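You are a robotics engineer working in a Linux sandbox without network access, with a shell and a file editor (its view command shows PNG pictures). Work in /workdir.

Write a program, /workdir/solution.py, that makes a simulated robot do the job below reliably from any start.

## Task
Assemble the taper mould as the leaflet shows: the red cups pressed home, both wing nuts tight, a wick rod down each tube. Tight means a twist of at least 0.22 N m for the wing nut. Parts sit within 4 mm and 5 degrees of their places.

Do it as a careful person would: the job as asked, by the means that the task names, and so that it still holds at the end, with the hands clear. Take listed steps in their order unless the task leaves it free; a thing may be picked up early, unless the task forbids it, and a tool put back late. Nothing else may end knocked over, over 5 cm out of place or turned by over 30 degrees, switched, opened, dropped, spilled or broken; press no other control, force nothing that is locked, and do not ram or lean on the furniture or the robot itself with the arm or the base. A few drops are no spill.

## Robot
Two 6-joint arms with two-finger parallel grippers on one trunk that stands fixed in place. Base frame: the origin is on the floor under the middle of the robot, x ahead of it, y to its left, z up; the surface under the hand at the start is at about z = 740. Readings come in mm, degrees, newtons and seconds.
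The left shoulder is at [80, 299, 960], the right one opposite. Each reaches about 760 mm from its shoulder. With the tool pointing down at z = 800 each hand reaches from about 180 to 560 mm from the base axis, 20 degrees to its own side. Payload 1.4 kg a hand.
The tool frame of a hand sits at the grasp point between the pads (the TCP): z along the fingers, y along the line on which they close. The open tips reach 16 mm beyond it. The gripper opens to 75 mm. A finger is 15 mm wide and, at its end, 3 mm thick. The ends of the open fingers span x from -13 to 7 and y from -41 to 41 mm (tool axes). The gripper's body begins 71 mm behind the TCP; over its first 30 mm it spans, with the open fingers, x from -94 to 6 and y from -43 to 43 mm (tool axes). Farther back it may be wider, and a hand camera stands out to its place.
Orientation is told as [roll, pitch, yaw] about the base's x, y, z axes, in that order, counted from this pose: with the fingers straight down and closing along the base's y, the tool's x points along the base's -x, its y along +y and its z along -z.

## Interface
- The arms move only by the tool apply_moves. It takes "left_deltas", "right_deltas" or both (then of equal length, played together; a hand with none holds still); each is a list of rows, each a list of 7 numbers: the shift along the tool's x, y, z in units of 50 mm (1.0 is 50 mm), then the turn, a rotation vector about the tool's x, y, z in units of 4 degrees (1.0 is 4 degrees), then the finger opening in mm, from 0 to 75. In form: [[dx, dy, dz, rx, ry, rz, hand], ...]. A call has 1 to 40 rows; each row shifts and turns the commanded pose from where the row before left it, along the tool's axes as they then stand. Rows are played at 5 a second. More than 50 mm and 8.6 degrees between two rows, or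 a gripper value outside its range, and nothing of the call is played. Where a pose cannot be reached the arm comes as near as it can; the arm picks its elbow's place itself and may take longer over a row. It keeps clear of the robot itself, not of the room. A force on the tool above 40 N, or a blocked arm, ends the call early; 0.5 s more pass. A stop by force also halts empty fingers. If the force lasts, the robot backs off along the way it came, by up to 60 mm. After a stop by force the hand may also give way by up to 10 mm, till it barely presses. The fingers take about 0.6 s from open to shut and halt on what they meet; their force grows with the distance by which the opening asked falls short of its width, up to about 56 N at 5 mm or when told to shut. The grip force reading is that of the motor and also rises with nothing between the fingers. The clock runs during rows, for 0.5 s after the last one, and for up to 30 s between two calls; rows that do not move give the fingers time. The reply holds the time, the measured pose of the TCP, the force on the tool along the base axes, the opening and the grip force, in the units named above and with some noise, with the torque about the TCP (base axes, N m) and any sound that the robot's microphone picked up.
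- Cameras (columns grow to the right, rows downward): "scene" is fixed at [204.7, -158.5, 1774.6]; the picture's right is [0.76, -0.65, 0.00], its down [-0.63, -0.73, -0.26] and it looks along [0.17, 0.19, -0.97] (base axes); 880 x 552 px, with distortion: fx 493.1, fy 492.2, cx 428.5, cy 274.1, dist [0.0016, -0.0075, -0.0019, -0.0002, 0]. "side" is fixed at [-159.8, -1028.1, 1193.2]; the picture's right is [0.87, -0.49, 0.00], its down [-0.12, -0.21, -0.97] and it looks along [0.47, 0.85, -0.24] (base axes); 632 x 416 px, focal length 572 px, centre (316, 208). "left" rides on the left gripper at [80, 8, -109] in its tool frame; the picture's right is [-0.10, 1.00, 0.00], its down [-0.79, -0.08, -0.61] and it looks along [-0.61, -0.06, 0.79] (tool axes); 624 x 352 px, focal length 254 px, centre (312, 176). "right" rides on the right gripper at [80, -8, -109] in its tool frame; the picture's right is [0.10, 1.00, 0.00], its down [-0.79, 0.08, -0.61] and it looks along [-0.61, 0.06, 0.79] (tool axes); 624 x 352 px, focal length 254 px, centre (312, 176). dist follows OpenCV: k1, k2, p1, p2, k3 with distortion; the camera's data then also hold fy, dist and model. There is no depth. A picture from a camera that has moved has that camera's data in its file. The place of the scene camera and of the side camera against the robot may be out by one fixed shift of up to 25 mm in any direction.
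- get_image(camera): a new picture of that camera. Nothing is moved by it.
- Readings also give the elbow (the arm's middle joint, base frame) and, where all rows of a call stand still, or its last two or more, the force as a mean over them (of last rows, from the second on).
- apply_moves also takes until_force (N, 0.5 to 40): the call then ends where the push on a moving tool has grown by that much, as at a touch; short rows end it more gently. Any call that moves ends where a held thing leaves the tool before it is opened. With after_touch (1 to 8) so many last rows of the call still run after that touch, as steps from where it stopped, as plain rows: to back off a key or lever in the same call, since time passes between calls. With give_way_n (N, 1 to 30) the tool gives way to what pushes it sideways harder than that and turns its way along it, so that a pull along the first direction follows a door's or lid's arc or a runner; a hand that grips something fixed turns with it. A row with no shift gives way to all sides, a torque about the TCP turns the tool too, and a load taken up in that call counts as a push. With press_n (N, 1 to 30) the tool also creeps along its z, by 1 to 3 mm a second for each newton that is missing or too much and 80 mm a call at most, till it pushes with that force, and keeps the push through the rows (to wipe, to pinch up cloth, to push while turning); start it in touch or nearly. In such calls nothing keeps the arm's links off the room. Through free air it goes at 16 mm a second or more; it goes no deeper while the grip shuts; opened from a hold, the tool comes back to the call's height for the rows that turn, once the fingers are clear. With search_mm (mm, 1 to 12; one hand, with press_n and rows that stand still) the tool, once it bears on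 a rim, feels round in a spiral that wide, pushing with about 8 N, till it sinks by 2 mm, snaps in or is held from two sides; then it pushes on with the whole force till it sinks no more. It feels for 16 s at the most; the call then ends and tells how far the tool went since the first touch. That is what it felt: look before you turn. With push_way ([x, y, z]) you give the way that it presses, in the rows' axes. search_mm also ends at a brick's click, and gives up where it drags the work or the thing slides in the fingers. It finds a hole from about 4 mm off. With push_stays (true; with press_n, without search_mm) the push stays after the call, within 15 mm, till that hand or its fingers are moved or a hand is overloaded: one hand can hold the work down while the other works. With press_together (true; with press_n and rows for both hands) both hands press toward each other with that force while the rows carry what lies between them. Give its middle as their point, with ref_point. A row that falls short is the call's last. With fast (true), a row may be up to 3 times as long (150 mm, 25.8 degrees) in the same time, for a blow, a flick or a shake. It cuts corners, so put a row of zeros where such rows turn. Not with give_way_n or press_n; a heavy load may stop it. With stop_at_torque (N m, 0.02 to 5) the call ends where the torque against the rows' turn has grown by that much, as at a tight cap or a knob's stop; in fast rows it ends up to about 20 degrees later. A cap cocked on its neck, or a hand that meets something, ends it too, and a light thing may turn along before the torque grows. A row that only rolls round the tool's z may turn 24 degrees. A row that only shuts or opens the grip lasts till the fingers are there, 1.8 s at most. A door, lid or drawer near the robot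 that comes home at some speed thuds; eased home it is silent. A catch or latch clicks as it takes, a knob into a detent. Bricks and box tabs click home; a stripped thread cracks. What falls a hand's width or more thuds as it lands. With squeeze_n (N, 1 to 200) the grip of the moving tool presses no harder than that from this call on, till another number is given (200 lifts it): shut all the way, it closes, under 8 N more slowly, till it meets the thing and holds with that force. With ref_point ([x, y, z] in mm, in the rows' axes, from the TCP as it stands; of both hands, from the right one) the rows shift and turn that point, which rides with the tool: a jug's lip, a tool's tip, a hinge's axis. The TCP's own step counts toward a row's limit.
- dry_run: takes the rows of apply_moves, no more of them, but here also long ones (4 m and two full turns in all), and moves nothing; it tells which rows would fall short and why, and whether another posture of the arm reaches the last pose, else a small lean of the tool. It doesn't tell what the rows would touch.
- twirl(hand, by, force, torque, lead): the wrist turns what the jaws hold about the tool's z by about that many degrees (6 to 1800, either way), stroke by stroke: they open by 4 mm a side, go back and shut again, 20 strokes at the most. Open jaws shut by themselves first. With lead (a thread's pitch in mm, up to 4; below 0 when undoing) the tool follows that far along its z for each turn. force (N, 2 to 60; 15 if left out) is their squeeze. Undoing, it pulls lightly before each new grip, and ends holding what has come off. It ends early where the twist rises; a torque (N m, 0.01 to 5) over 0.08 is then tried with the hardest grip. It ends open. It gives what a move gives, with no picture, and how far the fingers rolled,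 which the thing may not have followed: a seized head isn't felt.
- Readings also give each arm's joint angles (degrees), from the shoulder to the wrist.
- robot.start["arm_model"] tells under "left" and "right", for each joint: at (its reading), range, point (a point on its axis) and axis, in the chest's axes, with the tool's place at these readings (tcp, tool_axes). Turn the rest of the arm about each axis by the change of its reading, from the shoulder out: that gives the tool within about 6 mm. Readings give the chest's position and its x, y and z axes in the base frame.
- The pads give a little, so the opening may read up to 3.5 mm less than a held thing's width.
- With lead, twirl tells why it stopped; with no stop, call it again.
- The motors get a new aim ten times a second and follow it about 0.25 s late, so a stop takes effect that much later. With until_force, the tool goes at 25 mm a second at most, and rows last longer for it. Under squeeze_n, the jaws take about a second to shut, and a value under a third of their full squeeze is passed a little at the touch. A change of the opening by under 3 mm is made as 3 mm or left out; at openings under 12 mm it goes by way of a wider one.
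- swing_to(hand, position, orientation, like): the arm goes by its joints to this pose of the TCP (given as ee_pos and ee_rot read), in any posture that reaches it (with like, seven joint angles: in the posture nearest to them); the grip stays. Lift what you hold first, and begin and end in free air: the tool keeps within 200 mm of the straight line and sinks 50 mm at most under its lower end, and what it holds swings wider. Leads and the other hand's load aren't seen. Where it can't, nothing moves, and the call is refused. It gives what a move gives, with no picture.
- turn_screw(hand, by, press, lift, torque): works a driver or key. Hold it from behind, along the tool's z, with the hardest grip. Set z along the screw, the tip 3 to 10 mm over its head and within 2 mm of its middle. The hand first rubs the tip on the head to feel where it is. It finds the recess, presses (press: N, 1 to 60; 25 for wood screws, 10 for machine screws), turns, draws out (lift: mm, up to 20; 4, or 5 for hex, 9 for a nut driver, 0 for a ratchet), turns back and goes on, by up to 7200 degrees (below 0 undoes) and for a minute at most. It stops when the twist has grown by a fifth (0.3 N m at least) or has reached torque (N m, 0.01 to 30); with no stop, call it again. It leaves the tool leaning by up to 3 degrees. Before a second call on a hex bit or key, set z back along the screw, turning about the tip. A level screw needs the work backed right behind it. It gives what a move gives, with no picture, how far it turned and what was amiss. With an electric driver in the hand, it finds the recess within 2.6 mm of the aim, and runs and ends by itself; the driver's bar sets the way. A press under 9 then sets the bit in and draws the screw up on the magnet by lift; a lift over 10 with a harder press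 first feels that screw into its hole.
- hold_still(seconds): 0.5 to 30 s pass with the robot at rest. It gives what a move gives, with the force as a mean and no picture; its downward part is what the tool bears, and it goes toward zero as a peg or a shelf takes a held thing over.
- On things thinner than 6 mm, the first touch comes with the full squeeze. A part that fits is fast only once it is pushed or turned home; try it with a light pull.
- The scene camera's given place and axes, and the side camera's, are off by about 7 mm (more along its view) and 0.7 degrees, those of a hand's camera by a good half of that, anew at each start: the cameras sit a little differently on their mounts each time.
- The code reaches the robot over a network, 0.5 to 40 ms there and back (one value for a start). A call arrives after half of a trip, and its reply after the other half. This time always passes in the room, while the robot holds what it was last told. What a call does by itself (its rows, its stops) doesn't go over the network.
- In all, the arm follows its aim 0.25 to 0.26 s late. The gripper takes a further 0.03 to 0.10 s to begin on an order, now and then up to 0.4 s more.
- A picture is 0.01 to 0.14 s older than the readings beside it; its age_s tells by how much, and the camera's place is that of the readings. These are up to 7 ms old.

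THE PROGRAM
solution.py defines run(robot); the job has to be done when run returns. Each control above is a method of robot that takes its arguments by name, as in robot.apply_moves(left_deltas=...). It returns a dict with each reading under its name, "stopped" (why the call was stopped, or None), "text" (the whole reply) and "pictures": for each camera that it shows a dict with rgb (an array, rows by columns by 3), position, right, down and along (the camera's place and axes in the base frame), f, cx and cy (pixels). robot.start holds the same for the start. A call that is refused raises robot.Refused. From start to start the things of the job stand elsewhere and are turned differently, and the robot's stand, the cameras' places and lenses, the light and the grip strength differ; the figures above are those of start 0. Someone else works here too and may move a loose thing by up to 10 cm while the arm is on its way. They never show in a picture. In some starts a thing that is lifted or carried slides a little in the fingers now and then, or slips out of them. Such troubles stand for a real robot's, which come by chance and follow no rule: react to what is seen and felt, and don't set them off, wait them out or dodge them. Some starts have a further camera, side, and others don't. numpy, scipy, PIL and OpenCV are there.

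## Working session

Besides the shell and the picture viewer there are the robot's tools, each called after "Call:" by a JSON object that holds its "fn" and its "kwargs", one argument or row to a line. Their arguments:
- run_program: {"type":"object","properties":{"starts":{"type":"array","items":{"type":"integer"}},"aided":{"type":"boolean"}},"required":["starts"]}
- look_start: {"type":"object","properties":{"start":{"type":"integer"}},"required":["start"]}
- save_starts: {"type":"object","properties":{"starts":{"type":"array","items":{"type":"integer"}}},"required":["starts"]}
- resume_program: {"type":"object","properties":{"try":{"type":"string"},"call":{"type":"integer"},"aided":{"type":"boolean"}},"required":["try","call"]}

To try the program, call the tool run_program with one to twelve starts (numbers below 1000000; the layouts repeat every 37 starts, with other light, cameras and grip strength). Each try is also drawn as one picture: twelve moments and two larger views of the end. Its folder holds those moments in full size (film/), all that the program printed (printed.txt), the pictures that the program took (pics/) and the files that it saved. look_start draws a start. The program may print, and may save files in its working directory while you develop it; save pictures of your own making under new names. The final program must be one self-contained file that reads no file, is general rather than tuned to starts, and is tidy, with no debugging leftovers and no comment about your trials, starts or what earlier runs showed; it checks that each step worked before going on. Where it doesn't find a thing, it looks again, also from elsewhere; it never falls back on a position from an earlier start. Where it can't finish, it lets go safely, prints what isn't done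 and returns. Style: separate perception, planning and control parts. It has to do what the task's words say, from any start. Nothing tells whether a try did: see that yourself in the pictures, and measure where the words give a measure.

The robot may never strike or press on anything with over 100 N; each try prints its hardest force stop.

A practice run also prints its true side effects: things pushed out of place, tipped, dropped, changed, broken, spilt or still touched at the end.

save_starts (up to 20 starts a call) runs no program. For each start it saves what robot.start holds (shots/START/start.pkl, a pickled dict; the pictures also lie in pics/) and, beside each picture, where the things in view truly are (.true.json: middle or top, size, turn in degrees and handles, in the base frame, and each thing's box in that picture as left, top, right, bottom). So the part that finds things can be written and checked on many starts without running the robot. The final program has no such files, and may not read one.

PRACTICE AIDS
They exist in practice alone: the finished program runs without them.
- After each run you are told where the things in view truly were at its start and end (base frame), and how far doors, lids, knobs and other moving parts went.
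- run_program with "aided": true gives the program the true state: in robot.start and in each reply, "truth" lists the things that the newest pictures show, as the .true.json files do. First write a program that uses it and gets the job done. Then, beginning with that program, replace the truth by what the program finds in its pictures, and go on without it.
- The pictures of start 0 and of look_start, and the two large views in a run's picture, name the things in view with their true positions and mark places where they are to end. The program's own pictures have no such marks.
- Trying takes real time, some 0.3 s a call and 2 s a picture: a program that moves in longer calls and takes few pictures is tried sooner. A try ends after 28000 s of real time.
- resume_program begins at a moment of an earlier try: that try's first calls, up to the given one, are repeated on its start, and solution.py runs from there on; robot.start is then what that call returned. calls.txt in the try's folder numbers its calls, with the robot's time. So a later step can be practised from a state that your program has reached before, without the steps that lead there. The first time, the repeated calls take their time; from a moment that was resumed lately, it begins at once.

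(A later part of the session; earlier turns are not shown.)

```bash
cd /workdir/dev; cat src/a_geometry.py src/b_shapes.py src/c_kinematics.py
```

```text
"""Assembles the taper mould: cups, tubes, guide plate, wing nuts, wick rods, in the leaflet's order.

The parts of this file: geometry, kinematics, perception, planning, control, and the job itself.
Lengths are in mm and angles in radians. Unless a name says otherwise, places are told in the board's
frame: the origin lies under the middle of the mould base, y runs along the mould and z is the height
above the floor. A pose is a 4 x 4 matrix.
"""
import copy
from dataclasses import dataclass, field

import cv2
import numpy as np
from scipy.spatial import ConvexHull
from scipy.spatial.transform import Rotation

# ======================================================================================================
# Geometry
# ======================================================================================================

DEG = np.pi / 180
EX, EY, EZ = np.eye(3)


def norm(v):
    return np.linalg.norm(v, axis=-1)


def unit(v):
    v = np.asarray(v, float)
    return v / (norm(v)[..., None] + 1e-12)


def angle_between(a, b):
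    return np.arccos(np.clip((unit(a) * unit(b)).sum(-1), -1, 1))


def wrap(angle, period=2 * np.pi):
    return (angle + period / 2) % period - period / 2


def turn(vector):
    """Rotation matrices of rotation vectors."""
    vector = np.array(vector, float)
    return Rotation.from_rotvec(vector.reshape(-1, 3)).as_matrix().reshape(vector.shape[:-1] + (3, 3))


def turn_vector(matrix):
    return Rotation.from_matrix(np.array(matrix).reshape(-1, 3, 3)).as_rotvec().reshape(matrix.shape[:-2] + (3,))


def about(axis, angle):
    return turn(np.asarray(angle, float)[..., None] * axis)


def pose(rotation=np.eye(3), position=(0, 0, 0)):
    rotation, position = np.asarray(rotation, float), np.asarray(position, float)
    result = np.zeros(np.broadcast_shapes(rotation.shape[:-2], position.shape[:-1]) + (4, 4))
    result[..., :3, :3], result[..., :3, 3], result[..., 3, 3] = rotation, position, 1
    return result


def rot(frame):
    return frame[..., :3, :3]


def pos(frame):
    return frame[..., :3, 3]


def axis_of(frame):
    return frame[..., :3, 2]


def yaw_of(frame):
    return np.arctan2(frame[..., 1, 0], frame[..., 0, 0])


def invert(frame):
    back = np.swapaxes(rot(frame), -1, -2)
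    return pose(back, -(back @ pos(frame)[..., None])[..., 0])


def carry(frame, points):
    """Points given in a frame, told in the frame's parent."""
    points = np.asarray(points, float)
    if points.ndim == 1:
        return rot(frame) @ points + pos(frame)
    return points @ np.swapaxes(rot(frame), -1, -2) + pos(frame)[..., None, :]


def shifted(frame, shift):
    return pose(rot(frame), pos(frame) + shift)


def nudged(frame, step):
    """A frame shifted by step[:3] and turned about its own origin by step[3:], along the parent's axes."""
    return pose(turn(step[..., 3:]) @ rot(frame), pos(frame) + step[..., :3])


def difference(a, b):
    """The step that nudges frame b onto frame a."""
    return np.concatenate([pos(a) - pos(b), turn_vector(rot(a) @ np.swapaxes(rot(b), -1, -2))], -1)


def blend(a, b, share):
    return nudged(a, np.asarray(share, float)[..., None] * difference(b, a))


def swing(a, b):
    """The shortest rotation that takes direction a to direction b."""
    normal = np.cross(unit(a), unit(b))
    if norm(normal) < 1e-9:
        normal = np.cross(a, EX if abs(unit(a)[0]) < 0.9 else EY)
    return turn(unit(normal) * angle_between(a, b))


def heading(angle):
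    angle = np.asarray(angle, float)
    return np.stack([np.cos(angle), np.sin(angle), np.zeros_like(angle)], -1)


def grid(*axes):
    """All combinations of the values, as one flat array for each axis."""
    return [a.ravel() for a in np.meshgrid(*axes, indexing="ij")]


def corners(low, high):
    return np.stack(grid(*zip(low, high)), 1).astype(float)


# ======================================================================================================
# Shapes: the board, the parts and the hand, as convex pieces given by their vertices
# ======================================================================================================


def cylinder(radius, low, high, centre=(0, 0), sides=32):
    ring = radius * heading(np.arange(sides) * 2 * np.pi / sides) + (*centre, 0)
    return np.r_[ring + low * EZ, ring + high * EZ]


def slab(outline, thickness):
    """A flat piece with this outline in x and z."""
    return np.array([(x, y, z) for x, z in outline for y in (-thickness / 2, thickness / 2)], float)


def mirrored(outline):
    return [(-x, z) for x, z in outline]


def faces(piece):
    """The planes round a piece; a point's height over them is negative inside."""
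    return np.unique(ConvexHull(piece).equations.round(4), axis=0)


def skin(pieces, step):
    """Points that lie about a step apart just under the surface."""
    points = []
    for piece in pieces:
        low, high, planes = piece.min(0), piece.max(0), faces(piece)
        counts = np.ceil((high - low) / step)
        inner = np.stack(grid(*(a + (np.arange(n) + 0.5) * (b - a) / n for a, b, n in zip(low, high, counts))), 1)
        height = (inner @ planes[:, :3].T + planes[:, 3]).max(1)
        points.append(inner[(height <= 0) & (height > -step)])
    return np.concatenate(points)


def wireframe(pieces, step):
    """Points along the edges of the pieces, at most a step apart."""
    points = []
    for piece in pieces:
        hull = ConvexHull(piece)
        for face, (triangle, neighbours) in enumerate(zip(hull.simplices, hull.neighbors)):
            for corner, other in enumerate(neighbours):
                if other > face and norm(hull.equations[face] - hull.equations[other]) > 1e-6:
                    a, b = piece[np.delete(triangle, corner)]
                    points.append(np.linspace(a, b, int(norm(b - a) / step) + 2))
    return np.unique(np.concatenate(points).round(2), axis=0)


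def bounds(pieces, margin=0.0):
    return np.array([(piece.min(0) - margin, piece.max(0) + margin) for piece in pieces]).reshape(-1, 2, 3)


TABLE_TOP, MAT_TOP, BASE_TOP, BLOCK_TOP, POST_TOP, STUD_TOP = 740.0, 753.0, 767.0, 777.0, 845.0, 871.0
THREAD_START, THREAD_END, THREAD_PITCH = 866.0, 858.3, 1.25  # heights of a nut's hub
SOCKETS, STUDS, RACK_HOLES = (-78.0, -26.0, 26.0, 78.0), (-132.0, 132.0), (-96.0, -26.0, 44.0, 116.0)
BOARD = corners((-150, -380, TABLE_TOP), (170, 380, MAT_TOP))
MAT = corners((-145, -375, TABLE_TOP), (165, 375, MAT_TOP - 0.8))
BASE = corners((-39.6, -149.6, MAT_TOP), (39.6, 149.6, BASE_TOP - 0.8))
BLOCK = corners((-28, -110, BASE_TOP), (28, 110, BLOCK_TOP))
RACK = corners((-114.7, -333, MAT_TOP), (129.7, -307, 798))
RESTS = [corners((94, y - 5, MAT_TOP), (160, y + 5, 767)) for y in (-102, 102)]
PEGS = [(x, 320, 8.5, 772) for x in (-95, -25, 45, 115)] + [(x, -225, 3, 762) for x in (-39, 59)]
POSTS = [cylinder(radius, BASE_TOP, top, (0, y), 12) for y in STUDS for radius, top in ((8, POST_TOP), (4, STUD_TOP))]

# Colour contrasts: weights of log R, G, B whose sum is lower on the thing than round it.
GREEN, OFF_GREEN, RED, BLUE = (2, -2, 0), (-1, 2, -1), (-1, 1, 0), (1, 0, -1)
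BRASS, WOOD, DARK, BRIGHT = (-0.5, -0.5, 1), (-2, 2, 0), (0.4, 0.4, 0.4), (0, 0, -0.8)
LIT_WOOD, HOLE_IN_WOOD, MIRROR = (-0.8, 0, 0), (0.8, 0, 0), (0, 0, -1.2)


@dataclass(eq=False)
class Kind:
    """A kind of part. Its z is the axis that points up in the finished mould."""

    name: str
    count: int
    colour: tuple
    pieces: list
    rests: list  # the directions of the part that can point up when it lies on something level
    round: bool = False  # alike at any turn about z; the others are alike after half a turn
    grain: float = 3.0  # the size of the smallest features that tell its pose
    coloured: float = 0.94  # the share of its width that shows its colour; a tube's sides mirror the table

    def __post_init__(self):
        self.vertices = np.concatenate(self.pieces)
        shown = [piece * (self.coloured, self.coloured, 1) for piece in self.pieces]
        self.skin = skin(shown, 0.7 * self.grain).astype(np.float32)
        self.wires = wireframe(self.pieces, 6).astype(np.float32)
        self.middle = self.skin.mean(0)
        self.radius = norm(self.vertices - self.middle).max()


@dataclass(eq=False)
class Part:
    kind: Kind
    frame: np.ndarray
    views: list = field(default_factory=list)  # the latest pictures that show it where it is
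    place: int = None  # the number of its place, once it is in the mould
    sharp: bool = False  # whether its pose has been fitted to these views
    assurance: float = 0.0  # how sure it is which end of a cup is the open one, up to 1
    fast: bool = False  # whether a cup has been pressed home, or a nut tightened

    @property
    def slack(self):
        return self.place is not None and self.kind in (CUP, NUT) and not self.fast

    @property
    def middle(self):
        return carry(self.frame, self.kind.middle)

    @property
    def pieces(self):
        return [carry(self.frame, piece) for piece in self.kind.pieces]

    @property
    def tilt(self):
        return angle_between(axis_of(self.frame), EZ)


WING = [(7.9, -2.9), (14.9, 0.2), (18.95, 8.1), (17, 15.4), (11.7, 14.2), (7.3, 6.2)]
HUB = np.r_[cylinder(8.4, -5.3, 0, sides=20)[:20], cylinder(7.2, 0, 6.3, sides=20)[20:]]
FLAG, FLAG_TAB = [(14.9, -7), (14.9, 4.6), (9, 10.65)], [(10.6, -7), (4.9, -14.3)]
PLATE_OUTLINE = [(i * x, j * y) for x, y in ((150, 17), (145, 22)) for i in (-1, 1) for j in (-1, 1)]

CUP = Kind("cup", 4, RED, [cylinder(16, -15, 15)], [EZ, EX], round=True)
TUBE = Kind("tube", 4, BRIGHT, [cylinder(12, -41, 41)], [EZ, EX], round=True, coloured=0.65)
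PLATE = Kind("guide plate", 1, BRIGHT, [np.array([(x, y, z) for x, y in PLATE_OUTLINE for z in (-4.0, 4.0)])], [EZ],
             grain=8.0, coloured=1.0)
NUT = Kind("wing nut", 2, BRASS, [HUB, slab(WING, 3.1), slab(mirrored(WING), 3.1)],
           unit([EZ, (0, 0.875, -0.485), (0.27, 0.96, -0.09), (-0.27, 0.96, -0.09)]), grain=2.0, coloured=1.0)
ROD = Kind("wick rod", 4, BLUE, [slab(FLAG + mirrored(FLAG), 5.5), slab(FLAG_TAB + mirrored(FLAG_TAB), 5),
                                 cylinder(1.5, -103.3, -14, sides=8)], [EY], grain=2.5)
KINDS = (PLATE, CUP, ROD, NUT, TUBE)
ORDER = (CUP, TUBE, PLATE, NUT, ROD)  # as on the leaflet
PLACES = {
    CUP: [pose(position=(0, y, BASE_TOP + 15)) for y in SOCKETS],
    TUBE: [pose(position=(0, y, 826.0)) for y in SOCKETS],
    PLATE: [pose(about(EZ, np.pi / 2), (0, 0, POST_TOP + 4))],
    NUT: [pose(position=(0, y, THREAD_START)) for y in STUDS],
    ROD: [pose(position=(0, y, 874.0)) for y in SOCKETS],
}

# A finger by its levels from the tip on: z, the x of its back, its thickness. Its front is flat.
FINGER_LEVELS = ((16, -3, 2.5), (12.5, -7.5, 3), (-12, -30, 7.5), (-50, -64, 25), (-71, -88, 25))
FINGER_FRONT = 6.0
FINGER_PAD = np.array([(x, 0, z) for z, back, _ in FINGER_LEVELS[:3] for x in (back, FINGER_FRONT)])
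FINGER_OUTLINE = np.array([(6.18, 21.56, -46), (6.09, 7.54, -12.35), (5.8, 2.94, 14.57), (5.3, 0.35, 16.48),
                           (-7.43, -0.46, 12.56), (-44.06, 1.66, -28)])
HAND_BODY = [corners((-94, -43, -90), (6, 43, -68)), cylinder(32, -196, -90, (-44, 0), 10)]
WIDE_OPEN = 75.0


def finger_pieces(opening):
    return [np.array([(x, side * (opening / 2 + y), z) for z, back, thickness in levels
                      for x in (back, FINGER_FRONT) for y in (0, thickness)])
            for side in (1, -1) for levels in (FINGER_LEVELS[:3], FINGER_LEVELS[2:])]


def hand_pieces(opening):
    return finger_pieces(opening) + HAND_BODY


def camera_pieces(seat):
    housing = carry(seat, corners((-14, -14, -26), (14, 14, 1)))
    return [housing, np.r_[corners((-20, -7, -124), (-18, 7, -108)), carry(seat, corners((-7, 0, -26), (7, 8, -12)))]]


PLATFORM = corners((-250, -420, 810), (160, 420, 893))


def link_pieces(shoulder, points):
    """Rough boxes round the arm's links, from the points of its joints."""
    cube, joints = corners((-38, -38, -38), (38, 38, 38)), carry(shoulder, points)
    return [np.r_[cube + a, cube + b] for a, b in zip(joints[1:4], joints[2:5])] + [1.6 * cube + joints[4]]
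# ======================================================================================================
# Kinematics
# ======================================================================================================
# Joints are counted alike for both arms: azimuth, shoulder, elbow, wrist pitch, wrist lean, roll. At zero
# the upper arm stands upright, the forearm points ahead and the fingers point down.

SIDES = {"left": 1, "right": -1}
SHOULDER_OFFSET, UPPER_ARM, FOREARM, WRIST_LINK = 20.0, 264.0, 252.24, 74.0
WRIST_TO_TCP = np.array([44.0, 0.0, 166.3])
FINGERS_DOWN = np.diag([-1.0, 1.0, -1.0])
JOINT_ZERO = np.array([0, 0, 103.76, 76.24, 90, 0]) * DEG
JOINT_LOW = np.array([-148, -88, 2, -88, 2, -118]) * DEG - JOINT_ZERO
JOINT_HIGH = np.array([148, 118, 175, 88, 178, 118]) * DEG - JOINT_ZERO
LINK_WEIGHTS = np.array([1.4, 1.0, 0.45, 0.4, 0.7]) * 9.81e-3


def shoulder_frame(side):
    return pose(position=(60, 300 * SIDES[side], 960))


def read_pose(position, angles):
    return pose(Rotation.from_euler("xyz", angles, degrees=True).as_matrix() @ FINGERS_DOWN, position)


def pose_angles(frame):
    return Rotation.from_matrix(rot(frame) @ FINGERS_DOWN).as_euler("xyz", degrees=True)


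def read_joints(side, angles):
    mirror = SIDES[side]
    return (np.delete(angles, 2) * DEG - JOINT_ZERO) * [-mirror, 1, 1, 1, mirror, mirror]


def chain(joints):
    """Points and axes of the six joints, and the tool's pose, in the shoulder's frame."""
    azimuth, shoulder, elbow, pitch, lean, roll = np.moveaxis(joints, -1, 0)
    plane = about(EZ, azimuth)
    upper, fore, link = (plane @ about(EY, a) for a in (shoulder, shoulder + elbow, shoulder + elbow + pitch))
    tool = link @ about(EX, lean) @ about(EZ, roll) @ FINGERS_DOWN
    points = np.cumsum([0 * plane[..., 0], SHOULDER_OFFSET * plane[..., 0], UPPER_ARM * upper[..., 2],
                        FOREARM * fore[..., 0], -WRIST_LINK * link[..., 2], 0 * plane[..., 0]], 0)
    axes = [plane[..., 2], plane[..., 1], plane[..., 1], plane[..., 1], link[..., 0], -tool[..., 2]]
    return np.moveaxis(points, 0, -2), np.stack(axes, -2), pose(tool, points[-1] + tool @ WRIST_TO_TCP)


def forward(joints):
    return chain(joints)[2]


def inverse(tool):
    """Joints for tool poses in the shoulder's frame, and how much farther the arm could stretch."""
    wrist = pos(tool) - rot(tool) @ WRIST_TO_TCP
    azimuth = np.arctan2(wrist[..., 1], wrist[..., 0])
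    m = about(EZ, -azimuth) @ rot(tool) @ FINGERS_DOWN
    pitch = np.arctan2(m[..., 0, 2], m[..., 2, 2])
    out = norm(wrist[..., :2]) - SHOULDER_OFFSET + WRIST_LINK * np.sin(pitch)
    up = wrist[..., 2] + WRIST_LINK * np.cos(pitch)
    span = np.hypot(out, up)
    bend = np.arccos(np.clip((span ** 2 - UPPER_ARM ** 2 - FOREARM ** 2) / (2 * UPPER_ARM * FOREARM), -1, 1))
    shoulder = np.arctan2(out, up) - np.arctan2(FOREARM * np.sin(bend), UPPER_ARM + FOREARM * np.cos(bend))
    elbow = bend - np.pi / 2
    joints = [azimuth, shoulder, elbow, pitch - shoulder - elbow, -np.arcsin(np.clip(m[..., 1, 2], -1, 1)),
              np.arctan2(m[..., 1, 0], m[..., 1, 1])]
    return np.stack(joints, -1), UPPER_ARM + FOREARM - span


def jacobian(joints, point=(0, 0, 0)):
    """Shift of a point that rides with the tool, and the tool's turn, for each joint (6 x 6)."""
    points, axes, tool = chain(joints)
    lever = carry(tool, point)[..., None, :] - points
    return np.swapaxes(np.concatenate([np.cross(axes, lever), axes], -1), -1, -2)


def gravity_torques(joints):
    """The torque in N m that the arm's own weight puts on each joint."""
    points, axes, tool = chain(joints)
    hand = points[..., 4:5, :] + (rot(tool) @ (5, 0, 70))[..., None, :]
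    centres = np.concatenate([(points[..., 1:4, :] + points[..., 2:5, :]) / 2, points[..., 4:5, :], hand], -2)
    beyond = np.arange(5) >= np.array([0, 0, 1, 2, 4, 4])[:, None]
    levers = ((centres[..., None, :, :] - points[..., None, :]) * (beyond * LINK_WEIGHTS)[..., None]).sum(-2)
    return (np.cross(levers, -EZ) * axes).sum(-1)


class ArmModel:
    """Where an arm and its camera truly are for given readings; learnt from sightings of the board.

    The unknowns are the shoulder's pose, the joints' offsets, their sag under the arm's weight, their play
    (which takes the side of the last motion), and the camera's seat on the hand.
    """

    BASE, OFFSET, SAG, PLAY, SEAT = (slice(i, i + 6) for i in range(0, 30, 6))
    EXPECTED = np.r_[0, 0, 0, np.r_[0, -0.8, 0, np.zeros(6), 0, 0.04, 0.03, 0.5, 0.15, 0.05,
                                    -0.16, -0.045, -0.02, -0.015, -0.05, -0.04] * DEG, np.zeros(6)]
    SPREAD = np.r_[18, 18, 8, np.r_[0.6, 0.6, 1.0, 1.5, 1.0, 1.0, 2.5, 2.5, 3.0, 0.01, 0.04, 0.04, 0.25, 0.3, 0.3,
                                    0.03, 0.02, 0.03, 0.03, 0.03, 0.04] * DEG, 4, 4, 4, np.full(3, 0.45 * DEG)]
    UNEXPLAINED = np.diag(np.r_[np.full(3, 0.35), np.full(3, 0.06 * DEG)] ** 2)

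    def __init__(self, shoulder, camera_seat):
        self.nominal_shoulder, self.nominal_seat = shoulder, camera_seat
        self.values, self.covariance = self.EXPECTED.copy(), np.diag(self.SPREAD ** 2)
        self.sightings, self.seat_sightings = [], []

    def shoulder(self, values=None):
        return nudged(self.nominal_shoulder, (self.values if values is None else values)[..., self.BASE])

    def seat(self, values=None):
        return nudged(self.nominal_seat, (self.values if values is None else values)[..., self.SEAT])

    def joint_errors(self, joints, sides, values=None):
        v = self.values if values is None else values
        return v[..., self.OFFSET] + v[..., self.SAG] * gravity_torques(joints) + v[..., self.PLAY] * sides

    def tool(self, joints, sides=0.0, values=None):
        return self.shoulder(values) @ forward(joints + self.joint_errors(joints, sides, values))

    def camera(self, joints, sides, values=None):
        return self.tool(joints, sides, values) @ self.seat(values)

    def solve(self, tool):
        """The joint readings at which the tool truly has these poses, and the stretch that is left."""
        joints, stretch = inverse(invert(self.shoulder()) @ tool)
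        return joints - self.joint_errors(joints, 0.0), stretch

    def _camera_slopes(self, joints, sides):
        steps = np.diag(self.SPREAD * 1e-3)
        moved = self.camera(joints[..., None, :], sides[..., None, :], self.values + steps)
        change = difference(moved, self.camera(joints, sides)[..., None, :, :]) / np.diag(steps)[:, None]
        return np.swapaxes(change, -1, -2)

    def camera_doubt(self, joints, sides):
        slopes = self._camera_slopes(joints, sides)
        return slopes @ self.covariance @ slopes.T + self.UNEXPLAINED

    def learn_seat(self, seat, information):
        self.seat_sightings.append((seat, information))
        self._refit()

    def learn(self, joints, sides, camera, information):
        weight = np.linalg.solve(np.eye(6) + information @ self.UNEXPLAINED, information)
        self.sightings.append((joints, sides, camera, weight))
        del self.sightings[12:-48]
        self._refit()

    def _refit(self):
        for _ in range(3):
            normal = np.diag(self.SPREAD ** -2.0)
            pull = normal @ (self.EXPECTED - self.values)
            for seat, information in self.seat_sightings:
                weight = information / len(self.seat_sightings)
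                normal[self.SEAT, self.SEAT] += weight
                pull[self.SEAT] += weight @ difference(seat, self.seat())
            if self.sightings:
                joints, sides, cameras, weights = map(np.array, zip(*self.sightings))
                slopes, errors = self._camera_slopes(joints, sides), difference(cameras, self.camera(joints, sides))
                misfit = np.einsum("ni,nij,nj->n", errors, weights, errors)
                weights = weights / (1 + misfit / (20 + 3 * np.median(misfit)))[:, None, None]
                weighted = np.swapaxes(slopes, 1, 2) @ weights
                normal += (weighted @ slopes).sum(0)
                pull += (weighted @ errors[..., None]).sum(0)[:, 0]
            self.covariance = np.linalg.inv(normal)
            self.values = self.values + self.covariance @ pull
```

```bash
cd /workdir/dev; cat src/d_edges.py src/e_board.py
```

```text
# ======================================================================================================
# Perception: pictures and edges
# ======================================================================================================
# An edge list is an array (n, 3, 3): for each sample its point, its direction (the inside lies to the left
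# as seen from the camera), and the weights of log R, G, B whose sum rises from the inside to the outside.


def screened(points, eyes, screens):
    """Whether boxes, given by their bounds, stand between the points and the eyes."""
    way = eyes - points
    way = np.where(abs(way) < 1e-9, 1e-9, way)
    shares = (screens - points[..., None, None, :]) / way[:, None, None]
    enter, leave = shares.min(2).max(2), shares.max(2).min(2)
    return ((leave > enter) & (enter * norm(way)[:, None] > 3) & (enter < 1)).any(1)


class View:
    """A picture with its camera, and a mask of the pixels that nothing of the robot hides."""

    def __init__(self, picture, frame=np.eye(4)):
        self.rgb = picture["rgb"]
        self.focal = np.array([picture["f"], picture.get("fy", picture["f"])])
        self.centre = np.array([picture["cx"], picture["cy"]]) - 0.5
        self.distortion = picture.get("dist")
        u, _, vt = np.linalg.svd(np.stack([picture["right"], picture["down"], picture["along"]], 1))
        self.camera = frame @ pose(u @ vt, picture["position"])
        self.size = np.array(self.rgb.shape[1::-1])
        self.free = np.ones(self.rgb.shape[:2], np.uint8)
        self.mat_colour, self.likenesses = None, {}

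    def depth(self, points):
        return (points - pos(self.camera)) @ axis_of(self.camera)

    def scale(self, points):
        """Pixels for each mm at these points."""
        return self.focal[0] / np.maximum(self.depth(points), 1)

    def _lens_shift(self, flat):
        if self.distortion is None:
            return 0
        k1, k2, p1, p2, k3 = self.distortion
        a, b = flat[..., 0], flat[..., 1]
        r2 = np.minimum(a * a + b * b, 2)
        slant = np.stack([2 * p1 * a * b + p2 * (r2 + 2 * a * a), p1 * (r2 + 2 * b * b) + 2 * p2 * a * b], -1)
        return flat * (r2 * (k1 + r2 * (k2 + r2 * k3)))[..., None] + slant

    def lens_shift_at(self, pixel):
        return self._lens_shift((pixel - self.centre) / self.focal) * self.focal

    def project(self, points):
        local = (points - pos(self.camera)) @ rot(self.camera)
        flat = local[..., :2] / np.maximum(local[..., 2:], 1)
        return (flat + self._lens_shift(flat)) * self.focal + self.centre

    def ray(self, pixels):
        flat = (pixels - self.centre) / self.focal
        flat = flat - self._lens_shift(flat)
        return np.concatenate([flat, np.ones_like(flat[..., :1])], -1) @ rot(self.camera).T

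    def at_height(self, pixels, height):
        ray = self.ray(pixels)
        return pos(self.camera) + ray * (height - pos(self.camera)[2]) / np.minimum(ray[..., 2:], -1e-3)

    def sample(self, image, pixels):
        column, row = np.moveaxis(np.clip(pixels + 0.5, 0, self.size - 1).astype(int), -1, 0)
        return image[row, column]

    def shows_pixels(self, pixels):
        return ((pixels > 2) & (pixels < self.size - 3)).all(-1) & (self.sample(self.free, pixels) > 0)

    def shows(self, points):
        return (self.depth(points) > 20) & self.shows_pixels(self.project(points))

    def behind(self, points, screens):
        return screened(points, pos(self.camera), screens)

    def paint(self, image, pieces, value, margin=0):
        """Fills the outlines of convex pieces into an image."""
        for piece in pieces:
            depths = self.depth(piece) - 8
            if depths.min() < 0 < depths.max():
                front, back = grid(np.flatnonzero(depths > 0), np.flatnonzero(depths <= 0))
                share = depths[front] / (depths[front] - depths[back])
                piece = np.r_[piece[depths > 0], piece[front] + share[:, None] * (piece[back] - piece[front])]
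            if depths.max() > 0:
                outline = cv2.convexHull((np.clip(self.project(piece), -3e4, 3e4) * 8).astype(np.int32))
                cv2.fillConvexPoly(image, outline, value, shift=3)
                if margin:
                    cv2.polylines(image, [outline], True, value, 2 * margin, shift=3)
        return image

    def hide(self, pieces, margin=3):
        self.paint(self.free, pieces, 0, margin)

    def cue(self, contrast, blur=0.0):
        """How much each pixel looks like the inside of an edge with this contrast."""
        image = np.log(self.rgb + np.float32(12)) @ -np.float32(contrast)
        return cv2.GaussianBlur(image, (0, 0), blur) if blur else image


def path_edges(points, contrast, spacing, trim=0.0):
    """Samples along a polyline, but for a stretch at each corner."""
    edges = [np.zeros((0, 3, 3))]
    for a, b in zip(points[:-1], points[1:]):
        length, way = norm(b - a) - 2 * trim, unit(b - a)
        count = max(1, int(length / spacing))
        places = a + (trim + (np.arange(count) + 0.5) / count * length)[:, None] * way
        edges.append(np.stack(np.broadcast_arrays(places, way, contrast), 1))
    return np.concatenate(edges)


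def circle_edges(centre, radius, contrast, count=24):
    angles = np.arange(count) * 2 * np.pi / count
    return np.stack(np.broadcast_arrays(centre + radius * heading(angles), heading(angles + np.pi / 2), contrast), 1)


def moved_edges(frame, edges):
    return np.stack([carry(frame, edges[:, 0]), edges[:, 1] @ rot(frame).T, edges[:, 2]], 1)


def silhouette_edges(view, pieces, contrast, spacing=2.5):
    """Samples along the outline that a set of convex pieces has in a view."""
    outlines, edges = [], []
    for piece in pieces:
        pixels = view.project(piece).astype(np.float32)
        order = cv2.convexHull(pixels, clockwise=True, returnPoints=False)[:, 0]
        ring, flat = piece[np.r_[order, order[0]]], pixels[np.r_[order, order[0]]]
        run = np.r_[0, np.cumsum(norm(np.diff(flat, axis=0)))]
        stations = np.linspace(0, run[-1], int(np.clip(run[-1] / spacing, 8, 120)), endpoint=False)
        side = np.minimum(np.searchsorted(run, stations, "right") - 1, len(order) - 1)
        share = ((stations - run[side]) / (run[side + 1] - run[side] + 1e-9))[:, None]
        way = ring[side + 1] - ring[side]
        edges.append(np.stack(np.broadcast_arrays(ring[side] + share * way, unit(way), contrast), 1))
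        outlines.append(flat)
    for i, own in enumerate(edges):
        pixels = view.project(own[:, 0])
        for flat in outlines[:i] + outlines[i + 1:]:
            way = unit(np.diff(flat, axis=0))
            offset = pixels[:, None] - flat[:-1]
            outside = (offset[..., 1] * way[:, 0] - offset[..., 0] * way[:, 1]).max(1) > 0.7
            own, pixels = own[outside], pixels[outside]
        edges[i] = own
    return np.concatenate(edges)


def search_edges(view, edges, reach):
    """Looks for each edge within some pixels; gives the pixels found, the normals, and the steps' heights."""
    pixels = view.project(edges[:, 0])
    along = unit(view.project(edges[:, 0] + 0.1 * edges[:, 1]) - pixels)
    normals = np.stack([-along[:, 1], along[:, 0]], 1)
    offsets = np.arange(-reach - 3, reach + 3.01, 0.5)
    lines = pixels[:, None] + offsets[:, None] * normals[:, None]
    strips = [cv2.remap(view.rgb, (lines + k * along[:, None]).astype(np.float32), None, cv2.INTER_LINEAR,
                        borderMode=cv2.BORDER_REPLICATE) for k in (-1, 0, 1)]
    profile = np.mean(strips, 0, dtype=np.float32)
    cue = np.einsum("nsc,nc->ns", np.log(profile + 12), edges[:, 2])
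    steps = cue[:, 9:-3] - cue[:, 3:-9]
    best = np.argmax(np.minimum(steps, 1.2) * (1 - 0.5 * (offsets[6:-6] / reach) ** 2), 1)
    rows, near = np.arange(len(edges)), np.arange(-4, 5)
    light = profile[rows[:, None], best[:, None] + 6 + near] ** 2.2
    inside, outside = light[:, 0], light[:, -1]
    own_share = (outside * inside).sum(1) / ((inside * inside).sum(1) + 1e-6)
    by_colour = abs(edges[:, 2].sum(1)) < 1e-6
    change = outside - inside * np.where(by_colour, own_share, 1)[:, None]
    slope = np.einsum("nkc,nc->nk", light[:, 2:] - light[:, :-2], change)
    slope = np.maximum(slope - 0.4 * slope.max(1, keepdims=True), 0) + 1e-9
    found = pixels + (offsets[best + 6] + 0.5 * (slope @ near[1:-1]) / slope.sum(1))[:, None] * normals
    return found, normals, steps[rows, best] * view.shows_pixels(found)


@dataclass
class Fit:
    """A pose found from edges: how well they fix it, and how many of those in sight were found there."""

    frame: np.ndarray
    information: np.ndarray
    found: int = 0
    sought: int = 0
    surprise: float = 0.0

    @property
    def share(self):
        return self.found / max(self.sought, 1)


def fit_pose(views, outline, start, doubt, reaches, guess=None):
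    """Moves a frame till the edges that outline(view, frame) gives lie on those in the pictures.

    The frame is believed to be near start, with the covariance doubt.
    """
    fit, prior = Fit(start if guess is None else guess, np.zeros((6, 6))), np.linalg.inv(doubt)
    for reach in reaches:
        matches, fit.sought = [], 0
        for view in views:
            edges = outline(view, fit.frame)
            edges = edges[view.shows(edges[:, 0])]
            fit.sought += len(edges)
            if len(edges):
                pixels, normals, steps = search_edges(view, edges, reach)
                seen = steps > 0.15
                matches.append((view, carry(invert(fit.frame), edges[seen, 0]), pixels[seen], normals[seen]))
        if not matches:
            fit.found = 0
            break
        tolerance = max(0.6, reach / 4)
        for _ in range(3):
            errors, slopes = map(np.concatenate, zip(*(edge_equations(fit.frame, *match) for match in matches)))
            weighted = slopes.T / (1 + (errors / tolerance) ** 2) ** 2 / tolerance ** 2
            fit.information, fit.found = weighted @ slopes, int((abs(errors) < 1).sum())
            pull = weighted @ errors + prior @ difference(start, fit.frame)
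            fit.frame = nudged(fit.frame, np.linalg.solve(fit.information + prior, pull))
    step = difference(fit.frame, start)
    fit.surprise = step @ prior @ step
    return fit


def edge_equations(frame, view, local_points, pixels, normals):
    points = carry(frame, local_points)
    seen = (points - pos(view.camera)) @ rot(view.camera)
    depth, across = np.maximum(seen[:, 2:], 1), normals * view.focal
    slopes = np.c_[across / depth, -(across * seen[:, :2]).sum(1, keepdims=True) / depth ** 2] @ rot(view.camera).T
    return ((pixels - view.project(points)) * normals).sum(1), np.c_[slopes, np.cross(points - pos(frame), slopes)]


def fit_camera(views, outline, start, doubt, reaches, guess=None):
    """Finds the camera's pose from the edges of fixed things, which outline(view) gives."""
    for view in views:
        view.camera = start
    guess = None if guess is None else start @ invert(guess) @ start
    edges = {view: outline(view) for view in views}
    fit = fit_pose(views, lambda view, frame: moved_edges(frame @ invert(start), edges[view]), start, doubt, reaches,
                   guess)
    fit.frame = start @ invert(fit.frame) @ start
    return fit


def spread(shift, angle, frame=np.eye(4)):
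    """A pose's covariance from its deviations in mm and degrees along a frame's axes."""
    axes = np.kron(np.eye(2), rot(frame))
    return axes @ np.diag(np.r_[np.ones(3) * shift, np.ones(3) * angle * DEG] ** 2) @ axes.T
# ======================================================================================================
# Perception: the board and the fingers
# ======================================================================================================

FIXED_SCREENS = bounds([BASE, BLOCK, RACK] + POSTS, -1)


def box_edges(view, box, contrast, spacing, near_level):
    """The four sides of a box: the top edges of the far ones, the near ones at a given level or not at all."""
    low, high = box.min(0), box.max(0)
    ring = np.array([(low[0], low[1]), (high[0], low[1]), high[:2], (low[0], high[1]), low[:2]])
    edges = []
    for a, b in zip(ring[:-1], ring[1:]):
        near = np.cross(np.r_[b - a, 0], EZ)[:2] @ (pos(view.camera)[:2] - a) > 0
        level = near_level if near else high[2]
        if level:
            edges.append(path_edges(np.array([(*a, level), (*b, level)]), contrast, spacing, trim=6))
    return edges


def board_edges(view):
    edges = (box_edges(view, MAT, GREEN, 8, MAT[:, 2].max()) + box_edges(view, BASE, OFF_GREEN, 6, None)
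             + box_edges(view, BLOCK, LIT_WOOD, 6, BLOCK_TOP) + box_edges(view, RACK, WOOD, 7, MAT_TOP)
             + [circle_edges((0, y, BLOCK_TOP - 2.2), 16.5, HOLE_IN_WOOD) for y in SOCKETS]
             + [circle_edges((x, y, top), radius, LIT_WOOD, int(radius) + 3) for x, y, radius, top in PEGS])
    edges = np.concatenate(edges)
    return edges[~view.behind(edges[:, 0], FIXED_SCREENS)]


def colour_marks():
    """Places on and round the board, each with 1 where it is green and -1 where it is wood."""
    x, y = grid(np.arange(-190, 200, 20.0), np.arange(-410, 420, 20.0))
    on_mat = (x > -145) & (x < 165) & (abs(y) < 375)
    bare = ~((abs(x) < 50) & (abs(y) < 160)) & ~((x > 90) & (abs(y) < 160) & on_mat) & ~(abs(y + 320) < 30)
    marks = [np.c_[x, y, np.where(on_mat, MAT_TOP, TABLE_TOP), np.where(on_mat, 1, -1)][bare]]
    for box in (BLOCK, RACK):
        low, high = box.min(0), box.max(0)
        x, y = grid(np.arange(low[0] + 6, high[0], 14), np.arange(low[1] + 6, high[1], 14))
        marks.append(np.stack(np.broadcast_arrays(x, y, high[2], -2), 1))
    marks = np.concatenate(marks)
    return marks[:, :3], marks[:, 3]


def greenness(view, blur):
    return np.clip(3 * view.cue(GREEN, blur), -1, 1)


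def likely_cameras(view, cameras, count):
    """Those of many camera poses from which the picture's colours suit the board best."""
    points, signs = colour_marks()
    green, scores = greenness(view, 2.0), []
    for batch in np.array_split(cameras, len(cameras) // 200 + 1):
        seen = carry(view.camera @ invert(batch), points)
        scores.append((view.sample(green, view.project(seen)) * view.shows(seen)) @ signs)
    return cameras[np.argsort(-np.concatenate(scores))[:count]]


def locate_camera(view, doubt, random):
    """Fits a view's camera to the board. Where it may be far off, several rough guesses are tried."""
    start = view.camera
    blur = view.focal[0] * np.sqrt(np.trace(doubt[:3, :3]) / 200 ** 2 + np.trace(doubt[3:, 3:]))
    if blur < 5:
        fits = [fit_camera([view], board_edges, start, doubt, (8, 4, 3) if blur > 1.5 else (4, 3))]
    else:
        samples = nudged(start, random.multivariate_normal(np.zeros(6), doubt, 2000))
        fits = [fit_camera([view], board_edges, start, doubt, (24, 16, 10, 6, 3, 3), guess)
                for guess in [start, *likely_cameras(view, samples, 4)]]
    view.camera = start
    return max(fits, key=lambda fit: fit.found - fit.surprise)


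def find_board(picture, random):
    """The board's frame in the robot's, from a picture of the scene camera; None if it doesn't show."""
    view, step = View(picture), 6.0
    xs, ys = np.arange(0, 1100, step), np.arange(-900, 900, step)
    floor = np.stack(np.broadcast_arrays(xs[:, None], ys, MAT_TOP), -1)
    green = (view.sample(greenness(view, 1.0), view.project(floor)) * view.shows(floor)).astype(np.float32)
    points, signs = colour_marks()
    best = (-np.inf, None)
    for yaw in np.arange(-45, 45.1, 1.5) * DEG:
        cells = np.round(points @ about(EZ, yaw).T / step).astype(int)[:, :2] + 80
        pattern = np.zeros((161, 161), np.float32)
        np.add.at(pattern, tuple(cells.T), signs)
        scores = cv2.filter2D(green, -1, pattern, borderType=cv2.BORDER_CONSTANT)
        i, j = np.unravel_index(scores.argmax(), scores.shape)
        best = max(best, (scores[i, j], pose(about(EZ, yaw), (xs[i], ys[j], 0))), key=lambda entry: entry[0])
    view = View(picture, invert(best[1]))
    start = view.camera
    fit = fit_camera([view], board_edges, start, spread(20, 1.5), (10, 6, 3, 3))
    if fit.found < 80:
        return None
    board = best[1] @ start @ invert(fit.frame)
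    return pose(about(EZ, yaw_of(board)), carry(board, MAT_TOP * EZ) * (1, 1, 0))


def finger_edges(view):
    outline = FINGER_OUTLINE + (0, WIDE_OPEN / 2, 0)
    return np.concatenate([path_edges(line, DARK, 2, trim=0.8) for line in (outline, outline[::-1] * (1, -1, 1))])


def locate_seat(picture, seat):
    """The camera's pose on the hand, from a picture of the open fingers."""
    view = View(picture)
    guesses = [shifted(seat, shift) for shift in np.r_[np.zeros((1, 3)), 7 * np.eye(3), -7 * np.eye(3)]]
    fits = [fit_camera([view], finger_edges, seat, spread(4, 0.45), (12, 6, 3, 2), guess) for guess in guesses]
    return max(fits, key=lambda fit: fit.found - fit.surprise)
```

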